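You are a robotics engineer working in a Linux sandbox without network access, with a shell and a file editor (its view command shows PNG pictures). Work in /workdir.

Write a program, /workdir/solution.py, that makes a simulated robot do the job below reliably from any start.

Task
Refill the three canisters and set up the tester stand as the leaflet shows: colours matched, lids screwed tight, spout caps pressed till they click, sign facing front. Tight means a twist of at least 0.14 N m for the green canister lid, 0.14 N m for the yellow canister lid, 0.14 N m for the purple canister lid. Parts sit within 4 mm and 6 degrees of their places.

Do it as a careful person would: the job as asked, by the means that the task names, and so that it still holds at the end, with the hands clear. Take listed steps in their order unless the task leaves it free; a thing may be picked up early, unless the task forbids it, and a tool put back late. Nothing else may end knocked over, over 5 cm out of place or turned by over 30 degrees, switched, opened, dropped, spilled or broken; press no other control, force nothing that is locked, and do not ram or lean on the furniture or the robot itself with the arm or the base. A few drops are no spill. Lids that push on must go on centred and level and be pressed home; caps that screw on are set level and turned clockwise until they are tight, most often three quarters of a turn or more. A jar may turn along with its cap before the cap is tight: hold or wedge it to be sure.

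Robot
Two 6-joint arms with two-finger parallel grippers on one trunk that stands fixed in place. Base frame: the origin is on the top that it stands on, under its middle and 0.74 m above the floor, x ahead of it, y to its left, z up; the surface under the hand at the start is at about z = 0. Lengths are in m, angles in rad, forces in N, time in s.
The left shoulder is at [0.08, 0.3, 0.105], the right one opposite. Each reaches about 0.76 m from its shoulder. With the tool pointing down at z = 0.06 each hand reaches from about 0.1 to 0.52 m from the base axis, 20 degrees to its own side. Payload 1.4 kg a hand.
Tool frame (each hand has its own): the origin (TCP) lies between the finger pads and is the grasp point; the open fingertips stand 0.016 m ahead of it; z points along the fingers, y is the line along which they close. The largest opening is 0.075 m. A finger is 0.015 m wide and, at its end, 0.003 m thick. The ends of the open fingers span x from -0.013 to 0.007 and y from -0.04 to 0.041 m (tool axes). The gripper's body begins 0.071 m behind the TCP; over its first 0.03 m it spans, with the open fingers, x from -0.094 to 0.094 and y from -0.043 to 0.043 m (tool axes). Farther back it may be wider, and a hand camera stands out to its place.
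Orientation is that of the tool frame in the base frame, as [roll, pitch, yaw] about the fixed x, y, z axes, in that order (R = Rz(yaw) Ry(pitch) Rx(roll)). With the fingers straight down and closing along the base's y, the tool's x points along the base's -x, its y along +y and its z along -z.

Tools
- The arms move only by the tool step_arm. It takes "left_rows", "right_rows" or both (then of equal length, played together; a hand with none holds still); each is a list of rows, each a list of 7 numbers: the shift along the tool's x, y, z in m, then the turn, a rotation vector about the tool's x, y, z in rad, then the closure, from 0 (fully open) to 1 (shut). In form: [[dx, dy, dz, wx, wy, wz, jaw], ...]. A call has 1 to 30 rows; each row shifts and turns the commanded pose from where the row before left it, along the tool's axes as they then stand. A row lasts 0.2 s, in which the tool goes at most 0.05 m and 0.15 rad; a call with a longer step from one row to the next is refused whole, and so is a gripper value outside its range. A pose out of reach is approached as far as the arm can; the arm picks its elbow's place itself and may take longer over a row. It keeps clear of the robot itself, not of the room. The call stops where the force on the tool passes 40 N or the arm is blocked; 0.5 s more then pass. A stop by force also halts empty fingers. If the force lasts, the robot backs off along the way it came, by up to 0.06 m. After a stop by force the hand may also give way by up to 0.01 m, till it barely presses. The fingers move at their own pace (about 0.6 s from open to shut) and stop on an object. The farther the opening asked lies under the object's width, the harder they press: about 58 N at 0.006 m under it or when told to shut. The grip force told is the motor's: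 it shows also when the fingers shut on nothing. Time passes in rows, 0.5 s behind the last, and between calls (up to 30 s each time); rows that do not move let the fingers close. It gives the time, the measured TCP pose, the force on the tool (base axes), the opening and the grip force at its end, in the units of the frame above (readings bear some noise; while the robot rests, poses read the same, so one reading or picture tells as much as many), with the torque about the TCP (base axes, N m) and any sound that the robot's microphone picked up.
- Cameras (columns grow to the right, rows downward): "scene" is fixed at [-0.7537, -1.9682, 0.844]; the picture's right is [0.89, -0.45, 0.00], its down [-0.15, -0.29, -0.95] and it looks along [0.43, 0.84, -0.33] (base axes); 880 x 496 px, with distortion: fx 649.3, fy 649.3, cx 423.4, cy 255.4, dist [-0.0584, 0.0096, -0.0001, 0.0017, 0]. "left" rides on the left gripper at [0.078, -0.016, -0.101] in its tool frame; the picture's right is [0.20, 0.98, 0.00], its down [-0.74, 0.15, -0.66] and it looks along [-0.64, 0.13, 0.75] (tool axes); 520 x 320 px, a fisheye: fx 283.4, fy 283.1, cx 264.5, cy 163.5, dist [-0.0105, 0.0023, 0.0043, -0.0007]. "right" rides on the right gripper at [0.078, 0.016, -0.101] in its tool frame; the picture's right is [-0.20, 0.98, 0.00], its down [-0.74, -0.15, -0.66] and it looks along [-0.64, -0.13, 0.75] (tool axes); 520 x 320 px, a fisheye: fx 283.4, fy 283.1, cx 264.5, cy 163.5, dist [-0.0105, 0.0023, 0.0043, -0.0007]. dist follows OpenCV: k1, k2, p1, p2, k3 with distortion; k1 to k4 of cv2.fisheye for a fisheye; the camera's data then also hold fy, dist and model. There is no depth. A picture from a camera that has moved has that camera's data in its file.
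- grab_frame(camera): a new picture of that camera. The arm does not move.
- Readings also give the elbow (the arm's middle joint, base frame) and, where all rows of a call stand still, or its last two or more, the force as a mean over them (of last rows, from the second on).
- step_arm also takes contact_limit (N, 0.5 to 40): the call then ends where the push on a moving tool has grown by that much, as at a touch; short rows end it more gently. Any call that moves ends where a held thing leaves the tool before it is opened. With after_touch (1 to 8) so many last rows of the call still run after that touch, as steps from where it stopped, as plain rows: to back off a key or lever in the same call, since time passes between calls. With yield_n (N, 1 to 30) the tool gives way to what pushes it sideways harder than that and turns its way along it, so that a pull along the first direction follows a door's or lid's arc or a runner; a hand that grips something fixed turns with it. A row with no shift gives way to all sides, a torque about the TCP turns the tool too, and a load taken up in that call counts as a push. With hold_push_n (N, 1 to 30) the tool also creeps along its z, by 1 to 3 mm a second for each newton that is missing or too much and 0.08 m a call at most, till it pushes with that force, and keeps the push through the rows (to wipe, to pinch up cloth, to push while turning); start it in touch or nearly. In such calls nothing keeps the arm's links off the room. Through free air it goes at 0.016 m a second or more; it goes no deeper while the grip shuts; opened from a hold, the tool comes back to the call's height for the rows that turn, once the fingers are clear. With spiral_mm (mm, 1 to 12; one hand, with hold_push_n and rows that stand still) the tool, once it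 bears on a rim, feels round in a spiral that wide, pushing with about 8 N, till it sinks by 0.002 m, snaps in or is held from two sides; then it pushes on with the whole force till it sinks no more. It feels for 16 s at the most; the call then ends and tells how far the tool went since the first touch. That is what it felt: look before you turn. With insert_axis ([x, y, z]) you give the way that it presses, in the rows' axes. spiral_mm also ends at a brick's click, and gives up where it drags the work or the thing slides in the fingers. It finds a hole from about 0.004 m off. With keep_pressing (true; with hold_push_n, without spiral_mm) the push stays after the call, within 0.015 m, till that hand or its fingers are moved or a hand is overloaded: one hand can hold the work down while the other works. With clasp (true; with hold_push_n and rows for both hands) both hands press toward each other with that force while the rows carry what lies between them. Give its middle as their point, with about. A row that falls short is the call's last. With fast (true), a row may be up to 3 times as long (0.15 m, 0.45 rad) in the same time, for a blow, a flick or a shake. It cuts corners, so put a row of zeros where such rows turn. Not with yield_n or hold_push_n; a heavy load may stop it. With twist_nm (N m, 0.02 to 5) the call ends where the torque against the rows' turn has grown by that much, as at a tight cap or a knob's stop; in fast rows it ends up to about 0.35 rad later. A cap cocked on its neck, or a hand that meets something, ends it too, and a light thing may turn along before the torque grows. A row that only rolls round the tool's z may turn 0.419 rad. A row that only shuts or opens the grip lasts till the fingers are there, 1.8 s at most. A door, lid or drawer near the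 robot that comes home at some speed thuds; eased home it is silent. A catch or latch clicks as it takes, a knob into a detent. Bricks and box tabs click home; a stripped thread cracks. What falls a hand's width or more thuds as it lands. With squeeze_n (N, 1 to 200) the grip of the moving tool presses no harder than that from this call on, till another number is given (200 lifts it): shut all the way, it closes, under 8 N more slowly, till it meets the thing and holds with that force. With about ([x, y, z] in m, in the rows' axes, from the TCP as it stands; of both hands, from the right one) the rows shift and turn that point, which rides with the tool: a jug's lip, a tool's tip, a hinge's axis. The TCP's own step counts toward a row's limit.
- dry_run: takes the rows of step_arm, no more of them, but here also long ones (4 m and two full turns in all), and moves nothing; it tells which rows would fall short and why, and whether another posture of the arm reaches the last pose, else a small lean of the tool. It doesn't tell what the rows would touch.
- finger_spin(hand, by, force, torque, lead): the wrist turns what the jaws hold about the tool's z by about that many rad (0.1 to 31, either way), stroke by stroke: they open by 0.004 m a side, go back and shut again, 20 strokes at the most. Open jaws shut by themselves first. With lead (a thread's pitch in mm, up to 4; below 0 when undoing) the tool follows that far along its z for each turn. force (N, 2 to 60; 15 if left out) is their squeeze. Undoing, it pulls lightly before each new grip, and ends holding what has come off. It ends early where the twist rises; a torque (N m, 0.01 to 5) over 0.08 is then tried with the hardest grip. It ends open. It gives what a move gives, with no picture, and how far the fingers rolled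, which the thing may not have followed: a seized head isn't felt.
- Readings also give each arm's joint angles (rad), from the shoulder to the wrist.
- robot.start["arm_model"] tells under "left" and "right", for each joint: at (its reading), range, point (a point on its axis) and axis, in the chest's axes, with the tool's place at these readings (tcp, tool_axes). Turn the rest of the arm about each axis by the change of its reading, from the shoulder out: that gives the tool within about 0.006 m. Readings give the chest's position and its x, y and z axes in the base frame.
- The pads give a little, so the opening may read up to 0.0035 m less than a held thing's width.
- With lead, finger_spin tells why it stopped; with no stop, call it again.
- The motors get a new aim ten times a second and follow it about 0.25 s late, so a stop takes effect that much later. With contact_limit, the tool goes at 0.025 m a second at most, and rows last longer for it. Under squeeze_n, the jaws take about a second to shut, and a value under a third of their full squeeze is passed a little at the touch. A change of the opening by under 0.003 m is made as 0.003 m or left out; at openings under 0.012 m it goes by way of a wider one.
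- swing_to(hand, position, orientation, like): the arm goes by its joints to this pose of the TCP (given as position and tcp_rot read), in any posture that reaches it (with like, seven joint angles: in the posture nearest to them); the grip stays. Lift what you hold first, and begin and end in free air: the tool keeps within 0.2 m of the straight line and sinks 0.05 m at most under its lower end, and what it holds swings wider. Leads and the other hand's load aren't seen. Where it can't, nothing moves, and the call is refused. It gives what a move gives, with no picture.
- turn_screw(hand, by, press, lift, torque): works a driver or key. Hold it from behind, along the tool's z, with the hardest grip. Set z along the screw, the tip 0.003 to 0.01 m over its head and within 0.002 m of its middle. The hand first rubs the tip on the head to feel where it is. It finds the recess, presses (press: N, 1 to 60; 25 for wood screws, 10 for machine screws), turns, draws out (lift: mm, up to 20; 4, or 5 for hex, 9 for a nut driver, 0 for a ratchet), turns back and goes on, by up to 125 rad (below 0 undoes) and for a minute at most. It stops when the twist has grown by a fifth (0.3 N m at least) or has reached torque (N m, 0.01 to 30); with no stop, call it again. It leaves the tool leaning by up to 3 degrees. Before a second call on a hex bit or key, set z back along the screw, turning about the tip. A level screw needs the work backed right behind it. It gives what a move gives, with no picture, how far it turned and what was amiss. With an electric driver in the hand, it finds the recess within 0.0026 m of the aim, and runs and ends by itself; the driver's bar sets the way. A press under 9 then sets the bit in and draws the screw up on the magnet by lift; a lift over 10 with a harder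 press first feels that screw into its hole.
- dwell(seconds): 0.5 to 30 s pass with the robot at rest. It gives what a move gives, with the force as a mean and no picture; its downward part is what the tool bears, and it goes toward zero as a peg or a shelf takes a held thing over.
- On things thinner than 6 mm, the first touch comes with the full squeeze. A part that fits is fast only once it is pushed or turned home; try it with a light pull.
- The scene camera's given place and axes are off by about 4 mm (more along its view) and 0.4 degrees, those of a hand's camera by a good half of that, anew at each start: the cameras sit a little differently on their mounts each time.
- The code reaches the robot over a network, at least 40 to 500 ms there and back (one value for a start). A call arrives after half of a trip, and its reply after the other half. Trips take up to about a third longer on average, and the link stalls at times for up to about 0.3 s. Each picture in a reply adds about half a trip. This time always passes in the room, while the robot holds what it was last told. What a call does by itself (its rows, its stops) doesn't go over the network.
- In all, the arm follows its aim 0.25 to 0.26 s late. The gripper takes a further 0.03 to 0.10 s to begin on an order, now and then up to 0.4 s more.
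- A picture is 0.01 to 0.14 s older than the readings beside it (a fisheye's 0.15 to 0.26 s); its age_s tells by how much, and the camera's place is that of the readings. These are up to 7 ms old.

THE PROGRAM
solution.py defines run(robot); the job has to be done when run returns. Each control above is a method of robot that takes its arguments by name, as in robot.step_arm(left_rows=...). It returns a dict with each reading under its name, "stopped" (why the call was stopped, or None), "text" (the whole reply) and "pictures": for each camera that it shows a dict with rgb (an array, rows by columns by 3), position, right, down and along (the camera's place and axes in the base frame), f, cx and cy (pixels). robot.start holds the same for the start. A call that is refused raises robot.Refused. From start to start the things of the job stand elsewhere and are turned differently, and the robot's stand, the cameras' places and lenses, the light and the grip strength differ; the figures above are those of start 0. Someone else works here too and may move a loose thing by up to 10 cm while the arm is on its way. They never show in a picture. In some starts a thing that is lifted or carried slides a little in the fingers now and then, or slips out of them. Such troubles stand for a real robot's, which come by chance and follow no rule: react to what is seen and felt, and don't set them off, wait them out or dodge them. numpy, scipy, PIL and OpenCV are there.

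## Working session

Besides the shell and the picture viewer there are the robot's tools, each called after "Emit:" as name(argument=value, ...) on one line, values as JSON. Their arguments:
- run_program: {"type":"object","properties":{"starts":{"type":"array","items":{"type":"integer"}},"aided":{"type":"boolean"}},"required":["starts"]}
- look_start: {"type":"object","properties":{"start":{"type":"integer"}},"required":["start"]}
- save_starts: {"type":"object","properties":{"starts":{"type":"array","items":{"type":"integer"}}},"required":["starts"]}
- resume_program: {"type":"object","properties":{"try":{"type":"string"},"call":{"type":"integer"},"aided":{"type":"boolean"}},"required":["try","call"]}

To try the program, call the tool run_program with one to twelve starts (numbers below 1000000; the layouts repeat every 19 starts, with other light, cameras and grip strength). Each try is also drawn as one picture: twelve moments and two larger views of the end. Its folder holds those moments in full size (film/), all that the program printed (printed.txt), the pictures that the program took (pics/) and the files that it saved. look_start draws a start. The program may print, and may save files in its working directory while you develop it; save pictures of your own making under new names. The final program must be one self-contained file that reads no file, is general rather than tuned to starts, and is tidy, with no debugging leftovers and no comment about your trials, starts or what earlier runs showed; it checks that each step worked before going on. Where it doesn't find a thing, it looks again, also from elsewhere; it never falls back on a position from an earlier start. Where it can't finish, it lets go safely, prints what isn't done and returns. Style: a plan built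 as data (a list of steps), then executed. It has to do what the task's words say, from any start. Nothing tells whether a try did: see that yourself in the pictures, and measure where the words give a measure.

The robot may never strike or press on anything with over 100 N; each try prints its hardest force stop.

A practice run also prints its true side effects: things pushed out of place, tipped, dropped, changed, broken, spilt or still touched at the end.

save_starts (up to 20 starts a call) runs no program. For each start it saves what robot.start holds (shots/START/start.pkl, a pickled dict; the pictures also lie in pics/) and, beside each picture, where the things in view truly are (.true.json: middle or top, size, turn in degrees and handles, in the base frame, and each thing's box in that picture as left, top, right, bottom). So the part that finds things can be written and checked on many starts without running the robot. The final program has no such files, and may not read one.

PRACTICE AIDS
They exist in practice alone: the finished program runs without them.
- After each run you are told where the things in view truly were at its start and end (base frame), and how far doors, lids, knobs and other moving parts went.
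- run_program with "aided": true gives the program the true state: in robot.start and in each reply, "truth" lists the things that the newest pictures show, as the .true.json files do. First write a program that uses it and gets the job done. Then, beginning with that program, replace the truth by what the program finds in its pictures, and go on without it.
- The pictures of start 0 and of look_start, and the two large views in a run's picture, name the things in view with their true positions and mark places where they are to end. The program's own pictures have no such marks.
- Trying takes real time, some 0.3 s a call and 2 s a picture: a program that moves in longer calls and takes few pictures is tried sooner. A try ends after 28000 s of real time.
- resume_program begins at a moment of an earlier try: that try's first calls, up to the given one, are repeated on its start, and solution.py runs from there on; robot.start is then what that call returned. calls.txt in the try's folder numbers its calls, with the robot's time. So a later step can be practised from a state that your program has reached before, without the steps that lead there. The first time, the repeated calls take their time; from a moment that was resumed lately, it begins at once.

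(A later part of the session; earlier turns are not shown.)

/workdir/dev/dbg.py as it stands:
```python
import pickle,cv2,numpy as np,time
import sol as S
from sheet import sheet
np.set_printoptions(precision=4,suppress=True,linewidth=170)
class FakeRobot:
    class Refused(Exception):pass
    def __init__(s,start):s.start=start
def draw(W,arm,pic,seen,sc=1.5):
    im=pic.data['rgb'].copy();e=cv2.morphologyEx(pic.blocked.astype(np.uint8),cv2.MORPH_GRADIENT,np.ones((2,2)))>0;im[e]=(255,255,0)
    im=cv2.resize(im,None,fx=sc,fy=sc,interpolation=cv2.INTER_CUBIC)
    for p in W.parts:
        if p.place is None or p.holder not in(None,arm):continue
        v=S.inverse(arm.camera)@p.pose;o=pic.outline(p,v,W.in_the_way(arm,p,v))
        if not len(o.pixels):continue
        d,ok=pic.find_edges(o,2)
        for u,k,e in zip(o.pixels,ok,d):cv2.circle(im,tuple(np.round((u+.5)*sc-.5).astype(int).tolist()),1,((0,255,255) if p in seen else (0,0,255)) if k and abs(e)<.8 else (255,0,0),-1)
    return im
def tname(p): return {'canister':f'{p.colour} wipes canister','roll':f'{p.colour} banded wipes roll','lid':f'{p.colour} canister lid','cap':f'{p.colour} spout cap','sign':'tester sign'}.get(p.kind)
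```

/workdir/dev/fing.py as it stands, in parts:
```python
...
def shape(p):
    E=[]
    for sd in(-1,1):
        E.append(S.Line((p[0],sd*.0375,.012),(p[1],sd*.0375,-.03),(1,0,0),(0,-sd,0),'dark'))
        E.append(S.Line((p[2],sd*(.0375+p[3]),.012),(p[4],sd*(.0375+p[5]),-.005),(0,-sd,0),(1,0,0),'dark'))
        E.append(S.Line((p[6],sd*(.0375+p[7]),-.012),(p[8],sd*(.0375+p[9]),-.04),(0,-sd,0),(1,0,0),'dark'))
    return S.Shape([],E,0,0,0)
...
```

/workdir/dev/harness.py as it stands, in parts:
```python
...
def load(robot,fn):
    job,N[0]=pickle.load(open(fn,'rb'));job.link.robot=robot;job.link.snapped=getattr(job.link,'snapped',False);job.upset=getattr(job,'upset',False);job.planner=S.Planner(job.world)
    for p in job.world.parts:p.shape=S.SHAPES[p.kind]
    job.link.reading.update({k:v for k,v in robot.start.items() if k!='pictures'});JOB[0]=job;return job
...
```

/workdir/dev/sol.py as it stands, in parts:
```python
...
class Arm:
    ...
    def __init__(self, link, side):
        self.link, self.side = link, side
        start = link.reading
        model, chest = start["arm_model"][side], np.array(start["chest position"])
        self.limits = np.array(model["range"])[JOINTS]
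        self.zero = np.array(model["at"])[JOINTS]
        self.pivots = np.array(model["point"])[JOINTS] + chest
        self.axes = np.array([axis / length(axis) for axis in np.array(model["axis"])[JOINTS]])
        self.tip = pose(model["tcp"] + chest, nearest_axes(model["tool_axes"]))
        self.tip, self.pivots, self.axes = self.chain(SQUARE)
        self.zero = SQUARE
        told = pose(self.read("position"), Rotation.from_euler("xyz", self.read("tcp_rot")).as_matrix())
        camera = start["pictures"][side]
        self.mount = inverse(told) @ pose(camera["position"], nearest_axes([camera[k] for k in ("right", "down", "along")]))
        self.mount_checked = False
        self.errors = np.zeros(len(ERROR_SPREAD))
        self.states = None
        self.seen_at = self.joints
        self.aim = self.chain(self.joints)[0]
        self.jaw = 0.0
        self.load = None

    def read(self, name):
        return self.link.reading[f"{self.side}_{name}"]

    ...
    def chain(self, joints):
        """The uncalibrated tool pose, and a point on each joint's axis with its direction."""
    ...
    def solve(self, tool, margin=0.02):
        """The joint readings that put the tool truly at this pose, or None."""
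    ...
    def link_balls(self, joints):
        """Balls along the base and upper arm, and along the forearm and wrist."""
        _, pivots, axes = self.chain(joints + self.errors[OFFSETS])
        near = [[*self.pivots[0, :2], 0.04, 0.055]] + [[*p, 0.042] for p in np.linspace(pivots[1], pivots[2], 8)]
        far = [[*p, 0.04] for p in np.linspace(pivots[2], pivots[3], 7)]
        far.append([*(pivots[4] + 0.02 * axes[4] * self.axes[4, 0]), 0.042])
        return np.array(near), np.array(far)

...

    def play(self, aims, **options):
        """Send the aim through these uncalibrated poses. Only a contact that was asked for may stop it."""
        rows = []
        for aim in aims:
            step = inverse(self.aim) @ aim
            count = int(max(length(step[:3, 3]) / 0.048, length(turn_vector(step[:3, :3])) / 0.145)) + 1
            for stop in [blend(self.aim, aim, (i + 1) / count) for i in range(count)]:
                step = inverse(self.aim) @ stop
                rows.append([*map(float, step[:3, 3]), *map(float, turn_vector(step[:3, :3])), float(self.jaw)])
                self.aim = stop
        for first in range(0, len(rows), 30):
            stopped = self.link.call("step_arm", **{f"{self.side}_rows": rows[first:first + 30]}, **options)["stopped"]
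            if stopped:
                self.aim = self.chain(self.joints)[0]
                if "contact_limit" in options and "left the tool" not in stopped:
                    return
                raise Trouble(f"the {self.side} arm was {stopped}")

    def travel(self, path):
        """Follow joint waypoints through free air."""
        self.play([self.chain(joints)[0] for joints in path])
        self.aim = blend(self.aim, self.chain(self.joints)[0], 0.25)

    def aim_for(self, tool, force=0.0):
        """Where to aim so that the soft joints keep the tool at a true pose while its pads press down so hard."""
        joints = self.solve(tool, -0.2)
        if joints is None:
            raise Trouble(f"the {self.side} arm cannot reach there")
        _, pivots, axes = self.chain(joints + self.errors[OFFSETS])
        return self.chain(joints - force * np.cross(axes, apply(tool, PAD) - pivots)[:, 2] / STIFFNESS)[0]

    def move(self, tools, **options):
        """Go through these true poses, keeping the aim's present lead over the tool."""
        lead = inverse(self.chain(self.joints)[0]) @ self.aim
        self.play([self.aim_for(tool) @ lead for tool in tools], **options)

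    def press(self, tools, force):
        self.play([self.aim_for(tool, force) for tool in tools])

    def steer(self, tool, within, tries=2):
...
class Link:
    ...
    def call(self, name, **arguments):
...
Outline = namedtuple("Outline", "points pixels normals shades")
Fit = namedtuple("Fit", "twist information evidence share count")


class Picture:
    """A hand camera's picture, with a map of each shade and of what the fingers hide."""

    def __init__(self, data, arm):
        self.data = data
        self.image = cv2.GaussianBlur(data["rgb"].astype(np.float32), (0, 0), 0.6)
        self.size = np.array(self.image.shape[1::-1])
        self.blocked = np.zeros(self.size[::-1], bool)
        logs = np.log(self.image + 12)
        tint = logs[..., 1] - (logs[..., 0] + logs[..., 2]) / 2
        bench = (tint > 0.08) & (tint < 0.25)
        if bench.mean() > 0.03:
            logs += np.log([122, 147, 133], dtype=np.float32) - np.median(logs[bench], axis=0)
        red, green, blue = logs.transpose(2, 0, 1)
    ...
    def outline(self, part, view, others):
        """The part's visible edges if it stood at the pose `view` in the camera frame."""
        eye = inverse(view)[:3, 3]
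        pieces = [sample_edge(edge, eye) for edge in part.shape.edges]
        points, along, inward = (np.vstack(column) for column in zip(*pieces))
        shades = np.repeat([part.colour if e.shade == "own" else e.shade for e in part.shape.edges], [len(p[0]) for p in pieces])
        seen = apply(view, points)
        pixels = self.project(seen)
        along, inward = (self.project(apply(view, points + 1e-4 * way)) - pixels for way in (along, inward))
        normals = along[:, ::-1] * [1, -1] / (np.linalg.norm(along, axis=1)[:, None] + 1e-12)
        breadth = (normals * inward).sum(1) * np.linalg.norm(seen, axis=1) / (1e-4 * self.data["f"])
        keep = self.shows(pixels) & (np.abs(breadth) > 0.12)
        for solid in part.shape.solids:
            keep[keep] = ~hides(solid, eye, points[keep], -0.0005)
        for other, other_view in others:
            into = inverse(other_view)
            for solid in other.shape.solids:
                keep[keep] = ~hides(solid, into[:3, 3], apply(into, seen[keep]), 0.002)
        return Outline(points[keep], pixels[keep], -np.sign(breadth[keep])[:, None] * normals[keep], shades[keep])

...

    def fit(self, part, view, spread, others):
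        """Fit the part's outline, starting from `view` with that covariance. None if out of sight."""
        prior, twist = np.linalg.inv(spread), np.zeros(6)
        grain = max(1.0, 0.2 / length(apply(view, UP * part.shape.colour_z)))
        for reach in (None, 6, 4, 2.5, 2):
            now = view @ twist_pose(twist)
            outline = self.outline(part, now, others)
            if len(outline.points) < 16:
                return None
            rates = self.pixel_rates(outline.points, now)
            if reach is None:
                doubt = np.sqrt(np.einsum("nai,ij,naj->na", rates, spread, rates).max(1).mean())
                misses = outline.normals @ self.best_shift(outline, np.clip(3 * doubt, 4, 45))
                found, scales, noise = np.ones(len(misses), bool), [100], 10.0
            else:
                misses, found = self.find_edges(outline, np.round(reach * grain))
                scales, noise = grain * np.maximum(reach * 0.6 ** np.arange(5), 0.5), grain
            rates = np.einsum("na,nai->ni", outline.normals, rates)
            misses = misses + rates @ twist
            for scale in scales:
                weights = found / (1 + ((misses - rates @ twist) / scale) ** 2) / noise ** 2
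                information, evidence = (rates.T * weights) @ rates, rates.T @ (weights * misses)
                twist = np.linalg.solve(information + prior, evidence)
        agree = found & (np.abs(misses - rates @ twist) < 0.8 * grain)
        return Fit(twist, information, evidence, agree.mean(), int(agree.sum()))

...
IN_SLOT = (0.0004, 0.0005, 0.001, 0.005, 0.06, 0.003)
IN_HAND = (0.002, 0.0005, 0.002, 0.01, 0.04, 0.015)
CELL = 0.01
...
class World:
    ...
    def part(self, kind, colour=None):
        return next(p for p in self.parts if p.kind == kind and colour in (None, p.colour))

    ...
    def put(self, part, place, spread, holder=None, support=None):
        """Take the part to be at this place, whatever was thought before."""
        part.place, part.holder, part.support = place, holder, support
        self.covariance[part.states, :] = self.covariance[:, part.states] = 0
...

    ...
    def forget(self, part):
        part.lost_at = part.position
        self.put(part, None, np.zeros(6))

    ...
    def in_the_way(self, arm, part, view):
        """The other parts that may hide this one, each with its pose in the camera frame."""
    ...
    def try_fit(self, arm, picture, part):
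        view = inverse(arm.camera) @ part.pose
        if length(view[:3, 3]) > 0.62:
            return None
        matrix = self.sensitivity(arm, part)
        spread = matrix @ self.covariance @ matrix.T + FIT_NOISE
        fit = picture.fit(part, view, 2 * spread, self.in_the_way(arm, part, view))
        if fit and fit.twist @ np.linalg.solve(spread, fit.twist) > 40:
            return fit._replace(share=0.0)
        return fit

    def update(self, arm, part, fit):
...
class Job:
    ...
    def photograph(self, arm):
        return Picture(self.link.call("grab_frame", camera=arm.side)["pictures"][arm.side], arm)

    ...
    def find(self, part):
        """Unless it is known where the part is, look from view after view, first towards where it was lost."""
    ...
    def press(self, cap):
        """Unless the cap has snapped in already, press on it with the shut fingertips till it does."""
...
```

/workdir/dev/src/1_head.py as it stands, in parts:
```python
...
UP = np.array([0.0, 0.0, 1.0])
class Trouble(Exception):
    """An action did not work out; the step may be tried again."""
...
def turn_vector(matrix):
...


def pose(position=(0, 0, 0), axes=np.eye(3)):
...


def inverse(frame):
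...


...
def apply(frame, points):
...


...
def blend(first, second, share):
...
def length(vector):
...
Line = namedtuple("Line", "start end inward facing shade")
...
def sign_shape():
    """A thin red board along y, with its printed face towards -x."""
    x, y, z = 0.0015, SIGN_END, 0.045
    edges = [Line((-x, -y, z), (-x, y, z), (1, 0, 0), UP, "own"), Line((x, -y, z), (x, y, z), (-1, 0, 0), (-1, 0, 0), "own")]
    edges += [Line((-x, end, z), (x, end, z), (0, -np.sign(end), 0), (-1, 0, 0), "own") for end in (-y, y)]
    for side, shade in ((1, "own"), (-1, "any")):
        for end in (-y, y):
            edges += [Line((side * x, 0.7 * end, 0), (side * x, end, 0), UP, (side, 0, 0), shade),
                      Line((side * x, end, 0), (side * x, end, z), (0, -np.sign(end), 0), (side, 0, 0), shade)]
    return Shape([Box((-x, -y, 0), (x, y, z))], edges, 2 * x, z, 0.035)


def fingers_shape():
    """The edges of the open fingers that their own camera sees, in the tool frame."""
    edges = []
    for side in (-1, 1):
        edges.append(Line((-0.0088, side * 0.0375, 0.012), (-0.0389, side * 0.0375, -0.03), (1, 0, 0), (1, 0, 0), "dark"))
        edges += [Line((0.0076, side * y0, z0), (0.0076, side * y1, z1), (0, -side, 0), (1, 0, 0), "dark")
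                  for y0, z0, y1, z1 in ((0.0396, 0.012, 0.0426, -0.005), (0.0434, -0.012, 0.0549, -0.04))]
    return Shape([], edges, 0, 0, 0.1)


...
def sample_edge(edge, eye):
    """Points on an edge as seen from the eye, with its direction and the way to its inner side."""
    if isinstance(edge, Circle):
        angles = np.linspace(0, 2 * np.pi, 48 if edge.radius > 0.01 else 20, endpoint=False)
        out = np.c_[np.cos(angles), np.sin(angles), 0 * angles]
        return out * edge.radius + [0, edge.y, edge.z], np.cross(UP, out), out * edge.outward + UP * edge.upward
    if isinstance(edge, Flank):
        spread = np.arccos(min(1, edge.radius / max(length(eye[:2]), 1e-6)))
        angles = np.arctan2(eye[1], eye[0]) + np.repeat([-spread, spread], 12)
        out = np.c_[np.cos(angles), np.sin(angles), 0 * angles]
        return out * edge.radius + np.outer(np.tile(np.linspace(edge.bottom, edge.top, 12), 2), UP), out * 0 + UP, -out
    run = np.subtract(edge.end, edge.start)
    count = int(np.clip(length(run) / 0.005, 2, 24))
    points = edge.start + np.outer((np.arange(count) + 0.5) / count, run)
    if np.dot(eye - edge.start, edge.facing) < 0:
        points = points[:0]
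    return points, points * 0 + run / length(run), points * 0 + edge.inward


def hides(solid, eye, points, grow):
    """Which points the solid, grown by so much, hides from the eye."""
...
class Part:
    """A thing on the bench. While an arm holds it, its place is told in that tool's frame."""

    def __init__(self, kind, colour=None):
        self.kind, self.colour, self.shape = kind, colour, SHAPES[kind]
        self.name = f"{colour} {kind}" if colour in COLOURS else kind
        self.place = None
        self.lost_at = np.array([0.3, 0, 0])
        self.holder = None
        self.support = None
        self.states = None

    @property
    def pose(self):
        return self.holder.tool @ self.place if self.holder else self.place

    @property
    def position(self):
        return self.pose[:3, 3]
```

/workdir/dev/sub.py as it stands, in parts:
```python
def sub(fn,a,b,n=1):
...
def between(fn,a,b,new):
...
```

```bash
cd /workdir/dev && cat harness.py full.py build.sh sub.py tr.sh rs.py; ls /workdir/runs | tail -20; cat ev.py; cat tplan.py
```

```text
import sys,os,pickle,time,traceback,shutil,glob,inspect
from dbg import *
S.Link.__getstate__=lambda s:{**s.__dict__,'robot':None,'reading':{k:v for k,v in s.reading.items() if k!='pictures'}}
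KLOG=[];N=[0];LOG=[];TRUTH={}
def caller():
    return '/'.join(f.function for f in inspect.stack()[2:9][::-1] if f.filename.endswith('sol.py') and f.function not in('call','play','wrap'))[-22:]
_call=S.Link.call
def call(self,name,**kw):
    N[0]+=1
    r=_call(self,name,**kw)
    if 'truth' in r: TRUTH.clear();TRUTH.update({t['name']:t for t in r['truth']})
    LOG.append((N[0],name,kw,{k:v for k,v in r.items() if k!='pictures'},None))
    if name!='grab_frame':
        for a in JOB[0].arms:
            if kw.get('hand')==a.side or a.side+'_rows' in kw or name=='dwell':
                if not r['stopped']: KLOG.append((N[0],a.side,a.joints,a.solve(a.base_error()@a.aim@S.twist_pose(a.errors[S.TOOL]),-1),a.errors.copy(),a.read('contact_force'),a.read('wrist_torque'),a.chain(a.joints)))
                o={k:(np.round(v,3).tolist() if isinstance(v,list) else v) for k,v in kw.items() if not k.endswith('_rows') and k!='hand'}
                extra=' '.join(l for l in r['text'].split('\n') if not l.startswith(('left_','right_','chest','time','left joints','right joints')))
                print(f"#{N[0]} {caller()} {name if name!='step_arm' else len(kw[a.side+'_rows'])} {o or ''} {a.side[0]} p{np.round(a.tool[:3,3]*1e3,1)} F{np.round(a.read('contact_force'),0)} M{a.read('wrist_torque')} g{a.gap*1e3:.1f}/{a.read('grip_force')} {extra[:260]}".replace('  ',' '))
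    return r
S.Link.call=call
_obs=S.World.observe;FOCUS=[None];JOB=[None]
def observe(self,arm,pic):
    os.makedirs('snap',exist_ok=True);pickle.dump((self,arm,pic.data,dict(TRUTH)),open(f'snap/{N[0]:04d}.pkl','wb'))
    c0=arm.camera;seen=_obs(self,arm,pic);D=S.inverse(c0)@arm.camera
    os.makedirs('ov',exist_ok=True);cv2.imwrite(f'ov/{N[0]:04d}.jpg',draw(self,arm,pic,seen,1.5)[...,::-1])
    f=FOCUS[0];msg=''
    if f is not None and f.place is not None:
        seat=JOB[0].seat_of(f)
        def rel(P):
            R=S.inverse(seat.pose())@P;return f"{np.round(R[:3,3]*1e3,1)} tilt{np.degrees(R[:2,2]).round(1)}"
        if seat.support.place is not None and S.length(seat.pose()[:2,3]-f.position[:2])<.03: msg+=' seat'+rel(f.pose)
        if f.holder: msg+=f" held{np.round(S.apply(f.place,S.UP*S.GRIPS[f.kind].height)*1e3,1)}"
        t=TRUTH.get(tname(f))
        if t: msg+=f" true{t['centre']} tilt{t['tilt']}"
    print(f"#{N[0]} look {arm.side[0]} d{S.length(D[:3,3])*1e3:.1f}/{np.degrees(S.length(S.turn_vector(D[:3,:3]))):.2f} [{' '.join((p.colour or ' ')[0]+p.kind[:3] for p in seen)}]{msg}".replace('  ',' '))
    return seen
S.World.observe=observe
_rf=S.World.refit
def refit(self,arm,pic,part,places,spread):
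    a=part.place;r=_rf(self,arm,pic,part,places,spread)
    if r and a is not None:
        D=part.place@S.inverse(a);print('   REFIT',part.name,'shift',((S.apply(D,S.PAD)-S.PAD if part.holder else part.place[:3,3]-a[:3,3])*1e3).round(1),'turn',np.degrees(S.turn_vector(D[:3,:3])).round(1))
        os.makedirs('ov',exist_ok=True);cv2.imwrite(f'ov/{N[0]:04d}.jpg',draw(self,arm,pic,[part],1.5)[...,::-1])
    else: print('   REFIT',part.name,r)
    return r
S.World.refit=refit
def save(job):
    pickle.dump((job,N[0]),open(f'ck{N[0]:04d}.pkl','wb'))
def load(robot,fn):
    job,N[0]=pickle.load(open(fn,'rb'));job.link.robot=robot;job.link.snapped=getattr(job.link,'snapped',False);job.upset=getattr(job,'upset',False);job.planner=S.Planner(job.world)
    for p in job.world.parts:p.shape=S.SHAPES[p.kind]
    job.link.reading.update({k:v for k,v in robot.start.items() if k!='pictures'});JOB[0]=job;return job
def new(robot):
    JOB[0]=S.Job(robot);shutil.copy('/workdir/dev/sol.py','sol_used.py');return JOB[0]
_T=S.Trouble.__init__
TR=[]
def _ti(self,*a): Exception.__init__(self,*a);print('!! TROUBLE',*a);TR.append(f'{N[0]}:{a[0][-45:]}')
S.Trouble.__init__=_ti
_att=S.Job.attempt
STOP=[True]
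def attempt(self,action,*args):
    save(self);print(f'== {action.__name__} {[a.name for a in args]} after call {N[0]} t={self.link.reading["time"]:.0f}')
    FOCUS[0]=args[0] if args else None
    ok=_att(self,action,*args)
    if not ok and STOP[0]: save(self);raise RuntimeError('step failed')
    return ok
S.Job.attempt=attempt
def step(job,name,*args): job.attempt(getattr(S.Job,name),*([job.world.part(*args)] if args else []))
def rest(job,name,kind,colour):
    job.execute(S.PLAN[[(a.__name__,k,c) for a,k,c in S.PLAN].index((name,kind,colour)):])
def full(robot):
    job=new(robot);job.attempt(S.Job.survey);job.execute(S.PLAN);save(job)
def guard(f):
    def run(robot):
        out=sys.stdout;sys.stdout=open('trace.txt','w',buffering=1)
        try: f(robot);msg='ok'
        except Exception: print(traceback.format_exc()[-700:]);msg=traceback.format_exc()[-80:]
        sys.stdout=out;pickle.dump(LOG,open('log.pkl','wb'));pickle.dump(KLOG,open('klog.pkl','wb'));print(msg,N[0],TR[:6])
    return run
def auto(robot,*runs):
    """load the checkpoint whose time matches the resumed moment"""
    for r in runs:
        for fn in sorted(glob.glob(f'/workdir/runs/{r}/ck*.pkl')):
            j=pickle.load(open(fn,'rb'))[0]
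            if abs(j.link.reading['time']-robot.start['time'])<1.2 and S.length(np.array(j.link.reading['left_position'])-robot.start['left_position'])<.003:
                print('loaded',fn);return load(robot,fn)
    raise RuntimeError('no checkpoint')
import sys;sys.path.insert(0,'/workdir/dev')
from harness import *
run=guard(full)
#!/bin/bash
cd /workdir/dev; cat src/[0-9]*.py > sol.py
def sub(fn,a,b,n=1):
    s=open('/workdir/dev/src/'+fn).read();assert s.count(a)>=1,(fn,a);open('/workdir/dev/src/'+fn,'w').write(s.replace(a,b) if n==0 else s.replace(a,b,n))
def between(fn,a,b,new):
    s=open('/workdir/dev/src/'+fn).read();i=s.index(a);j=s.index(b,i) if b else len(s);open('/workdir/dev/src/'+fn,'w').write(s[:i]+new+s[j:])
H,A,V,P,J='1_head.py','2_arm.py','3_vision.py','4_plan.py','5_job.py'
#!/bin/bash
# tr.sh RUN from to : compact trace
awk -v a=$2 -v b=$3 '/^#/{n=substr($1,2)+0} n>=a&&n<=b' /workdir/runs/$1/trace.txt | grep -vE "/travel|^Mishap" | sed -E 's/#([0-9]+) [a-z_\/]*\/([a-z_]+\/[a-z_]+) /#\1 \2 /; s/ M\[[^]]*\]//; s/stops so far.*N //; s/head pan[^]]*\]//' | cut -c1-${4:-160}
"""replay snapshots: rs.py RUN n n n"""
from dbg import *
import sys,glob
def mkpic(data,arm,W): return S.Picture(data,arm)
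def snap(run,n):
    d=glob.glob(f'/workdir/runs/{run}*')[0];W,arm,data,T=pickle.load(open(f'{d}/snap/{int(n):04d}.pkl','rb'))
    for p in W.parts:p.shape=S.SHAPES[p.kind]
    return W,arm,mkpic(data,arm,W),T
def verbose():
    tf=S.World.try_fit
    def try_fit(self,arm,pic,part):
        f=tf(self,arm,pic,part)
        if f:print('   ',part.name,part.position.round(3),round(f.share,2),f.count,(f.twist*[1e3,1e3,1e3,57,57,57]).round(1))
        return f
    S.World.try_fit=try_fit
if __name__=='__main__':
    ims=[];verbose()
    for n in sys.argv[2:]:
        W,arm,pic,T=snap(sys.argv[1],n);print(n);seen=W.observe(arm,pic);print([p.name for p in seen]);ims.append(draw(W,arm,pic,seen,1.5 if len(sys.argv)>3 else 3))
    sheet(ims,'../pics/a.png',min(2,len(ims)),1,sys.argv[2:])
016_start7
017_start0
017_start10
017_start5
017_start7
018_start5
019_start5
020_start5
021_start5
022_start5
023_start5
024_start5
025_start11
025_start18
025_start2
025_start3
025_start4
025_start6
025_start7
025_start8
"""errors of held / seated estimates against truth, replaying snapshots: ev.py RUNPREFIX [every]"""
from rs import *
import collections
from multiprocessing import Pool
CZ={'canister':.05,'roll':.051,'lid':.012,'cap':.007,'sign':.0225}
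def one(f):
    W,arm,data,T=pickle.load(open(f,'rb'));p=arm.load
    if p is None or tname(p) not in T:return None
    for q in W.parts:q.shape=S.SHAPES[q.kind]
    if not hasattr(arm,'other'):pass
    z0=S.apply(p.pose,S.UP*CZ[p.kind])[2];t0=time.time();pic=mkpic(data,arm,W);seen=W.observe(arm,pic)
    tz=T[tname(p)]['centre'][2];return p.kind,f.split('/')[-3][4:]+':'+f[-8:-4],(z0-tz)*1e3,(S.apply(p.pose,S.UP*CZ[p.kind])[2]-tz)*1e3,p in seen,time.time()-t0
if __name__=='__main__':
    F=[]
    for d in sorted(glob.glob(f'/workdir/runs/{sys.argv[1]}*')):
        L=open(d+'/trace.txt').read().split('\n')
        F+=[f"{d}/snap/{int(l.split()[0][1:]):04d}.pkl" for k,l in zip(L,L[1:]) if ' look ' in l and 'held' in l and 'take/move' in k]
    R=[r for r in Pool(2).map(one,F) if r]
    for k in CZ:
        r=[x for x in R if x[0]==k];a=np.array([x[2:] for x in r],float)
        if len(r):print(k,len(r),'before %.1f±%.1f after %.1f±%.1f seen %.2f t %.2f'%(a[:,0].mean(),a[:,0].std(),a[:,1].mean(),a[:,1].std(),a[:,2].mean(),a[:,3].mean()),[(x[1],round(x[2]),round(x[3])) for x in r if abs(x[3])>2.5])
from dbg import *
import lay,sys
SY={1:-.17,2:-.17,10:-.17,0:-.07,3:-.07,12:-.07,13:-.07,17:-.07,15:-.02,6:.08,16:.08,18:.13,7:.33}
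def make(s):
    st=pickle.load(open(f'../shots/{s}/start.pkl','rb'));J=S.Job(FakeRobot(st));W=J.world;T=lay.truth(s);sy=SY.get(s,.03)
    W.stand.place=S.pose([.336,sy,0]);G=S.GRID
    lf=T.get('tester stand leaflet',{'centre':[.59,sy]})['centre']
    W.votes[:]=1;W.votes[(G[...,1]>sy+.6)|((G[...,0]>lf[0]-.097)&(abs(G[...,1]-lf[1])<.21))]=-1
    for p in W.parts[1:]:
        t=T.get(tname(p))
        if t is None:t={'centre':[.19,sy,0],'yaw':-90} if p.kind=='sign' else {'centre':[.16,sy-.42,0]}
        p.place=S.pose([*t['centre'][:2],.005 if p.kind=='sign' else 0],S.turn(S.UP*np.radians(t['yaw']+90)) if p.kind=='sign' else np.eye(3))
    W.block.place=S.shifted(W.sign.place,-S.UP*.005)
    return J
def setq(J,a,q): J.link.reading[a.side+'_joint angles']=list(np.insert(q,2,0))
def hl(t): return '%4d/%3d'%(np.degrees(np.arctan2(t[0,1],t[1,1])*-1),np.degrees(np.arcsin(-t[2,0])))
if __name__=='__main__':
  for s in map(int,sys.argv[1:]):
    J=make(s);W=J.world;P=J.planner;print('layout',s);t0=time.time()
    for kind in('canister','roll','lid','cap','sign'):
      out=[]
      for c in (S.COLOURS if kind!='sign' else [None]):
        p=W.part(kind,c)
        try:
          while p.support is None:
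            for a in J.arms:setq(J,a,S.TUCKED+[-.1,0,0,0,0,0])
            r,seat=P.first_leg(p,J.seat_of(p));a=r.arm;held=S.inverse(r.tool)@p.pose
            l=P.to_leave(a,p,held,seat);q=a.solve(S.shifted(r.tool,S.UP*r.hover));n1=len(P.route(a,q));setq(J,a,q)
            p.place,p.holder,a.load=held,a,p
            q=a.solve(S.shifted(l.tool,S.UP*l.hover));n2=len(P.route(a,q))
            p.place,p.holder,a.load,p.support=seat.pose(),None,None,seat.support
            out.append(f"{a.side[0]} {hl(r.tool)}>{hl(l.tool)[:4]} c{r.cost:.1f} {n1}/{n2}"+(' RELAY' if not seat.support else ''))
        except S.Trouble as e:
          out.append('FAIL '+str(e));seat=J.seat_of(p);p.place,p.holder,a.load,p.support=seat.pose(),None,None,seat.support
      print('  ',kind[:4],' | '.join(out))
    print('   t',round(time.time()-t0,1))
```

```bash
cd /workdir/dev && grep -n "TROUBLE\|^==" ../runs/025_start18/trace.txt | head -40; ./tr.sh 025_start18 95 150 190
```

```text
1:== survey [] after call 0 t=0
49:== place ['green canister'] after call 47 t=105
71:== place ['yellow canister'] after call 68 t=133
99:== place ['purple canister'] after call 95 t=180
125:!! TROUBLE the purple canister does not go into its place
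141:== place ['green roll'] after call 134 t=228
160:!! TROUBLE the green roll does not go into its place
178:== place ['yellow roll'] after call 166 t=279
201:== place ['purple roll'] after call 188 t=310
225:== place ['green lid'] after call 211 t=346
247:== screw ['green lid'] after call 232 t=373
307:== place ['yellow lid'] after call 291 t=468
327:== screw ['yellow lid'] after call 310 t=494
382:== place ['purple lid'] after call 364 t=578
402:== screw ['purple lid'] after call 383 t=607
458:== place ['green cap'] after call 438 t=693
478:== press ['green cap'] after call 457 t=722
488:== place ['yellow cap'] after call 466 t=734
512:== press ['yellow cap'] after call 489 t=765
522:== place ['purple cap'] after call 498 t=776
545:== press ['purple cap'] after call 520 t=806
556:== place ['sign'] after call 530 t=824
580:== straighten ['sign'] after call 553 t=854
581:== stand_back [] after call 553 t=854
#95 look l d0.7/0.12 [ sta ylid gcan ycan yrol] seat[0.3 0.2 1.4] tilt[ 0.1 -0.2] true[0.336, 0.13, 0.056] tilt0
== place ['purple canister'] after call 95 t=180
#97 look l d1.6/0.41 [gcan pcan] true[0.388, 0.333, 0.05] tilt0
#98 approach/move 2 l p[388.5 327.1 85.5] F[-0. -1. 2.] g74.6/0.0 
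#99 steer/move 1 l p[387.4 328.7 79.5] F[2. 0. 2.] g74.6/0.0 
#100 steer/move 1 l p[387.4 330.2 79. ] F[ 2. -1. 0.] g74.6/0.1 
#101 look l d0.8/0.16 [ sta plid gcan pcan] true[0.388, 0.333, 0.05] tilt0
#102 steer/move 1 l p[387.4 329.7 80.5] F[3. 0. 1.] g74.6/0.1 
#103 steer/move 1 l p[387.5 329.8 81. ] F[-1. -0. -1.] g74.6/0.1 
#104 grip/set_gap 1 {'squeeze_n': 18} l p[387.5 329.8 81.6] F[1. 0. 1.] g52.4/13.5 
#105 take/move 2 l p[390.4 330.6 143.1] F[-2. -1. -2.] g52.1/14.8 
#106 look l d0.2/0.04 [gcan pcan] held[-0.2 -0.1 1.9] true[0.391, 0.335, 0.112] tilt0
#108 look l d2.5/0.37 [ sta ycan pcan grol yrol ycap] seat[ 4.  2.5 40.5] tilt[0.4 0.6] held[-0.1 -0.1 1.8] true[0.342, 0.036, 0.092] tilt2
#109 steer/move 1 l p[338.  30.2 113.6] F[ 0. -0. 1.] g52.1/14.7 
#110 steer/move 1 l p[336.8 31.8 110.1] F[-1. 2. -1.] g52.1/14.8 
#111 look l d0.1/0.07 [ sta ycan pcan grol yrol ycap] seat[-1.5 -0.7 27.8] tilt[ 0.5 -0.2] held[-0.1 -0.2 1.8] true[0.337, 0.032, 0.079] tilt2
#112 steer/move 1 l p[337.3 32.3 110.1] F[ 1. -1. 0.] g52.1/15.1 
#113 insert/move 1 {'contact_limit': 10} l p[335.4 34.7 87.4] F[ 3. -2. 5.] g52.1/14.8 
#114 look l d0.5/0.09 [ sta ycan pcan grol yrol ycap] seat[-1.9 1.8 5. ] tilt[-0.5 0.3] held[-0.2 -0.1 2. ] true[0.336, 0.035, 0.056] tilt1
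#115 insert/move 1 {'contact_limit': 10} l p[334.8 34.8 86.8] F[ 1. -0. 6.] g52.1/14.7 
#116 look l d0.4/0.11 [ sta ycan pcan grol yrol ycap] seat[-1.7 1.7 4.7] tilt[-0.5 0.2] held[-0.3 -0.1 2.3] true[0.336, 0.035, 0.056] tilt1
#117 insert/move 1 {'contact_limit': 10} l p[334.9 34.  87.4] F[-3. 4. 6.] g52.1/15.1 
#118 look l d0.4/0.04 [ sta ycan pcan grol yrol ycap] seat[-1.7 1.5 4.6] tilt[-0.3 0. ] held[-0.4 -0.  2.4] true[0.336, 0.035, 0.056] tilt1
#119 insert/move 1 {'contact_limit': 10} l p[335.7 35.3 87.2] F[-5. 4. 10.] g52.1/14.6 
#120 look l d0.6/0.22 [ sta ycan pcan grol yrol ycap] seat[-1.6 1.6 4.5] tilt[-0.2 -0. ] held[-0.4 -0.  2.6] true[0.336, 0.035, 0.056] tilt1
!! TROUBLE the purple canister does not go into its place
#121 recover/move 2 l p[342.8 29. 116.8] F[-3. 2. -2.] g52.1/14.6 
#123 look l d0.2/0.04 [ sta ycan pcan grol yrol ycap] seat[ 6.5 -5.5 27.5] tilt[ 0.1 -0.4] held[-0.5 -0.  2.6] true[0.344, 0.028, 0.081] tilt1
#124 steer/move 1 l p[341.  29.4 110.3] F[ 3. -2. 8.] g52.1/15.2 
#125 steer/move 1 l p[337.4 33.1 110.2] F[ 0. -0. 1.] g52.1/15.2 
#126 look l d0.8/0.08 [ sta ycan pcan grol yrol ycap] seat[ 0.3 -0.8 26.7] tilt[-0.  0.1] held[-0.6 0.  2.7] true[0.337, 0.032, 0.079] tilt0
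#127 steer/move 1 l p[336.7 32.7 109.5] F[-2. 0. 1.] g52.1/15.1 
#128 steer/move 1 l p[335.6 34. 106.3] F[-4. 4. -1.] g52.1/15.0 
#129 insert/move 1 {'contact_limit': 10} l p[335.4 34.1 86.6] F[ 2. -2. 6.] g52.1/14.5 
#130 look l d0.5/0.15 [ sta ycan pcan grol yrol ycap] seat[-3.2 1.7 3. ] tilt[ 0.7 -0.4] held[-0.6 0.  2.8] true[0.335, 0.034, 0.056] tilt0
#131 let_go/set_gap 1 l p[334.1 33.8 85.8] F[0. 1. 0.] g67.1/0.1 
#132 look l d0.7/0.07 [ sta ycan pcan grol yrol ycap] seat[-2.1 0.5 1.3] tilt[ 0.4 -0.2] true[0.335, 0.034, 0.056] tilt0
#133 let_go/move 2 l p[333.7 36.5 137.8] F[-5. 4. -3.] g67.1/0.1 
#134 look l d1.0/0.14 [ sta ycan pcan grol yrol ycap] seat[-2.1 0.5 1.4] tilt[ 0.4 -0.1] true[0.335, 0.034, 0.056] tilt0
== place ['green roll'] after call 134 t=228
#136 look l d3.0/0.45 [grol pcap] true[0.271, -0.239, 0.051] tilt0
#137 approach/move 2 l p[ 266.4 -237.2  75.3] F[ 3. -8. 2.] g72.2/0.0 
#138 steer/move 1 l p[ 267.6 -235.3  81.5] F[ 3. -7. 2.] g72.2/0.0 
#139 look l d1.2/0.19 [grol pcap] true[0.271, -0.239, 0.051] tilt0
#140 steer/move 1 l p[ 267.9 -235.9  80.8] F[-1. 3. -2.] g72.2/0.1 
#141 grip/set_gap 1 {'squeeze_n': 14} l p[ 268. -235.6  81.5] F[ 1. -2. 0.] g43.1/14.0 
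#142 take/move 2 l p[ 266.8 -233.  153.1] F[-4. 6. -5.] g43.1/13.8 
#143 look l d0.9/0.19 [grol yrol pcap] held[-0.4 0.1 7. ] true[0.269, -0.236, 0.121] tilt1
#145 insert/move 2 {'contact_limit': 10} l p[369.4 208.4 174.2] F[ 1. -2. 10.] g43.1/12.8 
#146 look l d4.4/1.10 [pcan yrol] held[-0.4 0.1 7. ] true[0.367, 0.209, 0.156] tilt13
#147 insert/move 2 {'contact_limit': 10} l p[367.7 208.7 167.5] F[-1. 0. 0.] g43.1/12.1  stopped in row 2 (left hand): the force on the tool changed by as much as was asked; the commanded po
#148 look l d0.9/0.37 [ycan pcan yrol] held[-0.4 0.1 7. ] true[0.366, 0.212, 0.156] tilt8
#149 insert/move 2 {'contact_limit': 10} l p[363.7 210.7 163.4] F[ 1. -1. 6.] g42.9/11.8 
#150 look l d0.9/0.28 [ycan pcan yrol] held[-0.4 0.1 7. ] true[0.363, 0.214, 0.155] tilt8
```

```bash
cd /workdir/dev && grep -h "commanded po" ../runs/025_*/trace.txt | cut -c1-420 | head -5; ./tr.sh 025_start7 513 560 200; grep -n "^#14[3-5]" ../runs/025_start18/trace.txt | cut -c1-200
```

```text
#86 e/put_down/insert/move 1 {'contact_limit': 10} l p[334.9 125.9 107.2] F[-2. 3. -2.] M[-0.01, -0.05, 0.02] g51.5/14.4 head pan, tilt: [0.099, 1.033] stopped in row 1 (left hand): the force on the tool changed by as much as was asked; the commanded pose now lies on the row's line, as far along as the tool got
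#147 e/put_down/insert/move 2 {'contact_limit': 10} l p[367.7 208.7 167.5] F[-1. 0. 0.] M[-0.06, -0.05, 0.02] g43.1/12.1 head pan, tilt: [0.099, 1.033] stopped in row 2 (left hand): the force on the tool changed by as much as was asked; the commanded pose now lies on the row's line, as far along as the tool got
#151 e/put_down/insert/move 2 {'contact_limit': 10} l p[358.3 214.1 153.6] F[-0. 0. 1.] M[-0.03, 0.01, -0.03] g43.1/13.0 head pan, tilt: [0.099, 1.033] stopped in row 2 (left hand): the force on the tool changed by as much as was asked; the commanded pose now lies on the row's line, as far along as the tool got
#513 press/press 2 l p[346.7 232. 157.7] F[-3. 1. -2.] g0.8/0.1 
== place ['sign'] after call 513 t=727
#515 look l d1.7/0.50 [ sta glid rsig] true[0.2, 0.429, 0.028] tilt0
#516 approach/move 2 l p[208. 424.4 58. ] F[1. 0. 3.] g39.8/0.1 
#517 steer/move 1 l p[207.4 424.3 54.5] F[ 1. -0. 1.] g39.8/0.1 
#518 look l d0.1/0.09 [ sta rsig] true[0.2, 0.429, 0.028] tilt0
#519 grip/set_gap 1 {'squeeze_n': 40} l p[207. 424.3 54.2] F[ 0. -0. 1.] g2.0/34.9 
#520 take/move 1 l p[205.2 422.6 85.2] F[-1. -1. -2.] g2.0/34.7 
#521 look l d0.7/0.25 [ sta glid] held[-2.3 0.  6.6] true[0.197, 0.427, 0.059] tilt1
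   REFIT sign False
#523 slot_in/press 1 l p[280.3 324.9 80.4] F[-0. 1. 2.] g2.0/35.6 
#524 look l d1.2/0.35 [ sta glid ylid] seat[ 1.2 0.6 24.5] tilt[ 0.3 -0.2] held[-2.3 0.  6.6] true[0.271, 0.331, 0.054] tilt0
   REFIT sign False
#525 steer/move 1 l p[277. 324.7 69.7] F[2. 0. 1.] g2.0/35.1 
#526 steer/move 1 l p[276. 325.  69.6] F[ 0. -0. -1.] g2.0/35.2 
#527 slot_in/move 1 l p[281.4 326.9 65. ] F[ 2. -0. 5.] g2.0/34.9 
#528 slot_in/press 2 l p[277.8 331.  71.5] F[ 0. 0. -1.] g2.0/35.3 
#529 look l d0.2/0.13 [ sta ylid] seat[-1.5 9.6 16.2] tilt[ 1. -5.1] held[-2.3 -0.  6.8] true[0.269, 0.338, 0.046] tilt5
   REFIT sign False
#530 steer/move 1 l p[281.2 332.5 76.6] F[-0. -0. -3.] g2.0/34.7 
#531 slot_in/move 27 l p[271.5 323.3 55.9] F[-3. -0. -1.] g2.0/35.4 
#532 look l d0.4/0.10 [ sta ylid] seat[-7.3 -3.2 0.1] tilt[0.9 0.6] held[-2.3 -0.  6.8] true[0.263, 0.327, 0.029] tilt1
#533 let_go/set_gap 1 l p[276. 324.6 55.4] F[-1. -0. -0.] g17.2/0.0 
#534 look l d0.1/0.06 [ sta ylid] seat[ 0. -0. -0.] tilt[-0. -0.] true[0.261, 0.328, 0.029] tilt2
#535 let_go/move 1 l p[277.2 325.1 89.9] F[-0. 0. -1.] g17.2/0.1 
#536 look l d0.6/0.12 [ sta glid ylid] seat[ 0. -0. -0.] tilt[-0. -0.] true[0.225, 0.327, 0.012] tilt69
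== straighten ['sign'] after call 536 t=757
== stand_back [] after call 536 t=757
150:#143 look l d0.9/0.19 [grol yrol pcap] held[-0.4 0.1 7. ] true[0.269, -0.236, 0.121] tilt1
151:#144 ace/put_down/go/travel 26 l p[340.9 213.2 183.1] F[ 2. -2. 1.] M[0.01, 0.05, -0.03] g43.1/13.0 head pan, tilt: [0.099, 1.033]
152:#145 e/put_down/insert/move 2 {'contact_limit': 10} l p[369.4 208.4 174.2] F[ 1. -2. 10.] M[-0.03, -0.06, -0.01] g43.1/12.8 head pan, tilt: [0.099, 1.033]
```

```bash
cd /workdir && python3 - <<'E'
import pickle,glob,re,collections
C=collections.Counter()
for f in glob.glob('runs/*/log.pkl'):
    try:L=pickle.load(open(f,'rb'))
    except Exception as e: continue
    for x in L:
        r=x[3]
        if isinstance(r,dict) and r.get('stopped'):
            t=r['text'];i=t.find('stopped');C[re.sub(r'[\d.]+','N',t[i:i+500].split('\nleft')[0])]+=1
for k,v in C.most_common():print(v,k,'\n')
E
```

```text
Traceback (most recent call last):
  File "<stdin>", line 7, in <module>
IndexError: tuple index out of range
```

```bash
cd /workdir && python3 - <<'E'
import pickle,glob,re,collections
C=collections.Counter()
for f in glob.glob('runs/*/log.pkl'):
    try:L=pickle.load(open(f,'rb'))
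    except Exception as e: continue
    for x in L:
      for r in x:
        if isinstance(r,dict) and r.get('stopped') and 'text' in r:
            t=r['text'];i=t.find('stopped');C[re.sub(r'\d[\d.]*','N',t[i:i+500].split('\nleft')[0])]+=1
for k,v in C.most_common():print(v,k,'\n')
E
```

```text
4 stopped in row N (left hand): the force on the tool changed by as much as was asked; the commanded pose now lies on the row's line, as far along as the tool got 

1 stopped in row N (left hand): the force on the tool passed its limit at N N (the readings are from after the stop); the commanded pose is now the measured one 

1 stopped in row N (right hand): the held thing left the tool; the commanded pose is now the measured one 

1 stopped in row N (left hand): the held thing left the tool; the commanded pose is now the measured one 

1 stopped: the arm has no room for the strokes 
```

```bash
cd /workdir/dev && cp -r src src_025 && python3 - <<'E'
from sub import *
# --- arm
between(A,'    def play(self','    def aim_for','''    def play(self, aims, **options):
        """Send the aim through these uncalibrated poses. Only a contact that was asked for may stop it."""
        rows, start = [], self.aim
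        for aim in aims:
            step = inverse(self.aim) @ aim
            count = int(max(length(step[:3, 3]) / 0.048, length(turn_vector(step[:3, :3])) / 0.145)) + 1
            for stop in [blend(self.aim, aim, (i + 1) / count) for i in range(count)]:
                step = inverse(self.aim) @ stop
                rows.append([*map(float, step[:3, 3]), *map(float, turn_vector(step[:3, :3])), float(self.jaw)])
                self.aim = stop
        for first in range(0, len(rows), 30):
            stopped = self.link.call("step_arm", **{f"{self.side}_rows": rows[first:first + 30]}, **options)["stopped"]
            if stopped and "as was asked" in stopped:
                line, way = ((frame - start)[:3, 3] for frame in (self.aim, self.told))
                self.aim = blend(start, self.aim, np.clip(way @ line / (line @ line), 0, 1))
                return
            if stopped:
                self.aim = self.told
                raise Trouble(f"the {self.side} arm was {stopped}")

    def travel(self, path):
        """Follow joint waypoints through free air. There the tool comes to rest near its aim, which keeps that from drifting."""
        self.play([self.chain(joints)[0] for joints in path])
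        self.aim = blend(self.aim, self.told, 0.25)

''')
sub(A,'''    @property
    def tool(self):''','''    @property
    def told(self):
        """The tool's pose by the bare readings."""
        return self.chain(self.joints)[0]

    @property
    def tool(self):''')
sub(A,"self.aim = self.chain(self.joints)[0]\n        self.jaw","self.aim = self.told\n        self.jaw")
sub(A,"lead = inverse(self.chain(self.joints)[0]) @ self.aim","lead = inverse(self.told) @ self.aim")
sub(A,'''        told = pose(self.read("position")''','''        tool = pose(self.read("position")''')
sub(A,"self.mount = inverse(told) @","self.mount = inverse(tool) @")
sub(A,'''    def press(self, tools, force):
''','''    def press(self, tools, force):
        """Go through these true poses with no lead but what presses down so hard."""
''')
# --- vision
sub(V,'''with a map of each shade and of what the fingers hide."""

    def __init__(self, data, arm):
        self.data = data
''','''with a map of each shade and of what the robot itself hides."""

    def __init__(self, data, arm, arms):
        self.data = data
        self.links = np.vstack([balls for each in arms for balls in each.link_balls(each.joints)])
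        self.links[:, :3] = apply(inverse(arm.camera), self.links[:, :3])
''')
sub(V,'''        for solid in part.shape.solids:
            keep[keep] = ~hides(solid, eye''','''        nearest = np.clip(seen @ self.links[:, :3].T / (seen ** 2).sum(1)[:, None], 0, 1)[..., None] * seen[:, None]
        keep &= (np.linalg.norm(nearest - self.links[:, :3], axis=2) > self.links[:, 3]).all(1)
        for solid in part.shape.solids:
            keep[keep] = ~hides(solid, eye''')
sub(V,'''    def fit(self, part, view, spread, others):
        """Fit the part's outline, starting from `view` with that covariance. None if out of sight."""''','''    def fit(self, part, view, spread, others, reaches=WIDE):
        """Fit the part's outline, starting from `view` with that covariance. None if out of sight."""''')
sub(V,"for reach in (None, 6, 4, 2.5, 2):","for reach in reaches:")
sub(V,'''Fit = namedtuple("Fit", "twist information evidence share count")
''','''Fit = namedtuple("Fit", "twist information evidence share count")
# How many pixels away edges are sought in each round of a fit. None first shifts the outline as a whole.
WIDE, NARROW = (None, 6, 4, 2.5, 2), (2.5, 2)
''')
sub(V,'''        fit = picture.fit(part, view, 2 * spread, self.in_the_way(arm, part, view))
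        if fit and fit.twist @ np.linalg.solve(spread, fit.twist) > 40:
            return fit._replace(share=0.0)
        return fit
''','''        others = self.in_the_way(arm, part, view)
        fits = [picture.fit(part, view, 2 * spread, others, reaches) for reaches in [WIDE] + [NARROW] * bool(part.holder)]
        fits = [fit for fit in fits if fit and fit.twist @ np.linalg.solve(spread, fit.twist) < 40]
        return max(fits, key=lambda fit: fit.share, default=None)
''')
sub(V,"IN_HAND = (0.002, 0.0005, 0.002,","IN_HAND = (0.0015, 0.0005, 0.001,")
sub(V,"self.put(part, None, np.zeros(6))","self.put(part, None, np.zeros(6))")
sub(J,'''["pictures"][arm.side], arm)''','''["pictures"][arm.side], arm, self.arms)''')
sub(H,"count = int(np.clip(length(run) / 0.005, 2, 24))","count = int(np.clip(length(run) / 0.003, 2, 24))")
sub(H,'''    edges = [Line((-x, -y, z), (-x, y, z), (1, 0, 0), UP, "own"), Line((x, -y, z), (x, y, z), (-1, 0, 0), (-1, 0, 0), "own")]
    edges += [Line((-x, end, z), (x, end, z), (0, -np.sign(end), 0), (-1, 0, 0), "own") for end in (-y, y)]
''','''    edges = []
    for end in (-y, y):
        edges += [Line((-x, 0, z), (-x, end, z), (1, 0, 0), UP, "own"), Line((x, 0, z), (x, end, z), (-1, 0, 0), (-1, 0, 0), "own"),
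                  Line((-x, end, z), (x, end, z), (0, -np.sign(end), 0), (-1, 0, 0), "own")]
''')
E
sed -i 's/def mkpic(data,arm,W): return S.Picture(data,arm)/def mkpic(data,arm,W): return S.Picture(data,arm,W.arms)/' rs.py; grep -n "Picture(" *.py | grep -v "^sol"; ./build.sh; time python3 ev.py 025
```

```text
cover.py:4:pics={a.side:S.Picture(st['pictures'][a.side],a) for a in J.arms}
dims.py:12:        pic=S.Picture(data,arm);W.account_for_motion(arm)
fing.py:7:        a=S.Arm(link,side);pic=S.Picture(st['pictures'][side],a);pic.blocked[:]=False;D.append((a,pic))
rs.py:4:def mkpic(data,arm,W): return S.Picture(data,arm,W.arms)
t1.py:8:    link.reading.update(l[2]);a=A[l[1]];t=time.time();pic=S.Picture(l[3],a);c0=a.camera;seen=W.observe(a,pic);D=S.inverse(c0)@a.camera
t4.py:7:        a=J.arms[kw['camera']=='right'];pic=S.Picture(pics[a.side],a)
views.py:10:  J.link.reading['left_finger_gap']=gap;pic=S.Picture(st['pictures']['left'],a);print(gap,pic.blocked.mean())
views.py:11:J.link.reading['left_finger_gap']=0;pic=S.Picture(st['pictures']['left'],a)
canister 25 before -0.1±0.7 after 0.3±1.3 seen 1.00 t 0.15 [('start18:0106', -1, 4)]
roll 24 before 0.8±0.7 after 1.1±0.7 seen 1.00 t 0.13 [('start18:0143', 2, 3)]
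lid 22 before 1.0±0.5 after 1.0±0.5 seen 1.00 t 0.10 []
cap 12 before -0.3±0.5 after -0.2±0.4 seen 1.00 t 0.08 []
sign 4 before -0.7±0.4 after -0.2±0.4 seen 0.75 t 0.11 []
real	0m6.046s
user	0m10.807s
sys	0m0.331s
```

```bash
cd /workdir/dev && python3 rs.py 025_start18 106
```

```text
106
    green canister [0.338 0.221 0.006] 0.87 45 [ 0.2  0.6 -0.3 -0.  -0.   0. ]
    purple canister [0.394 0.331 0.061] 0.73 85 [-1.2 -0.1  5.1  0.1 -1.5 -0. ]
    green lid [0.622 0.042 0.   ] 0.09 8 [ 4.6 22.3 -0.  -0.  -0.   0. ]
    green roll [0.598 0.062 0.   ] 0.15 21 [-30.    5.9   0.1   0.   -0.   -0. ]
    green cap [0.627 0.038 0.   ] 0.32 23 [ 7.4  3.9 -0.  -0.  -0.   0. ]
    green lid [0.634 0.156 0.   ] 0.31 15 [17.8 15.6 -0.1  0.   0.   0. ]
    green roll [0.61  0.167 0.   ] 0.07 8 [ -4.1 -13.4   0.1   0.   -0.   -0. ]
    yellow lid [0.629 0.003 0.   ] 0.12 11 [ 9.1 21.3 -0.   0.   0.   0. ]
    yellow roll [0.603 0.027 0.   ] 0.14 21 [-32.7  11.3  -0.3  -0.    0.   -0. ]
    yellow cap [ 0.633 -0.001  0.   ] 0.36 27 [  0.1 -10.2   0.   -0.   -0.   -0. ]
    yellow lid [0.627 0.125 0.   ] 0.18 17 [  0.6 -18.2  -0.1  -0.    0.   -0. ]
    yellow roll [0.604 0.138 0.   ] 0.17 24 [ -2.6 -14.2  -0.2  -0.1   0.   -0. ]
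    purple lid [0.612 0.098 0.   ] 0.15 14 [-12.8  28.4  -0.    0.   -0.    0. ]
    purple roll [0.59  0.114 0.   ] 0.14 20 [  3.5 -17.5  -0.1  -0.    0.   -0. ]
    purple lid [ 0.634 -0.035  0.   ] 0.15 14 [ 5.7 18.8  0.  -0.  -0.   0. ]
    purple roll [ 0.608 -0.008  0.   ] 0.15 14 [  3.  -24.5   0.    0.   -0.   -0. ]
    purple cap [ 0.639 -0.04   0.   ] 0.35 26 [  1.1 -11.5   0.1  -0.   -0.   -0. ]
['green canister', 'purple canister']
```

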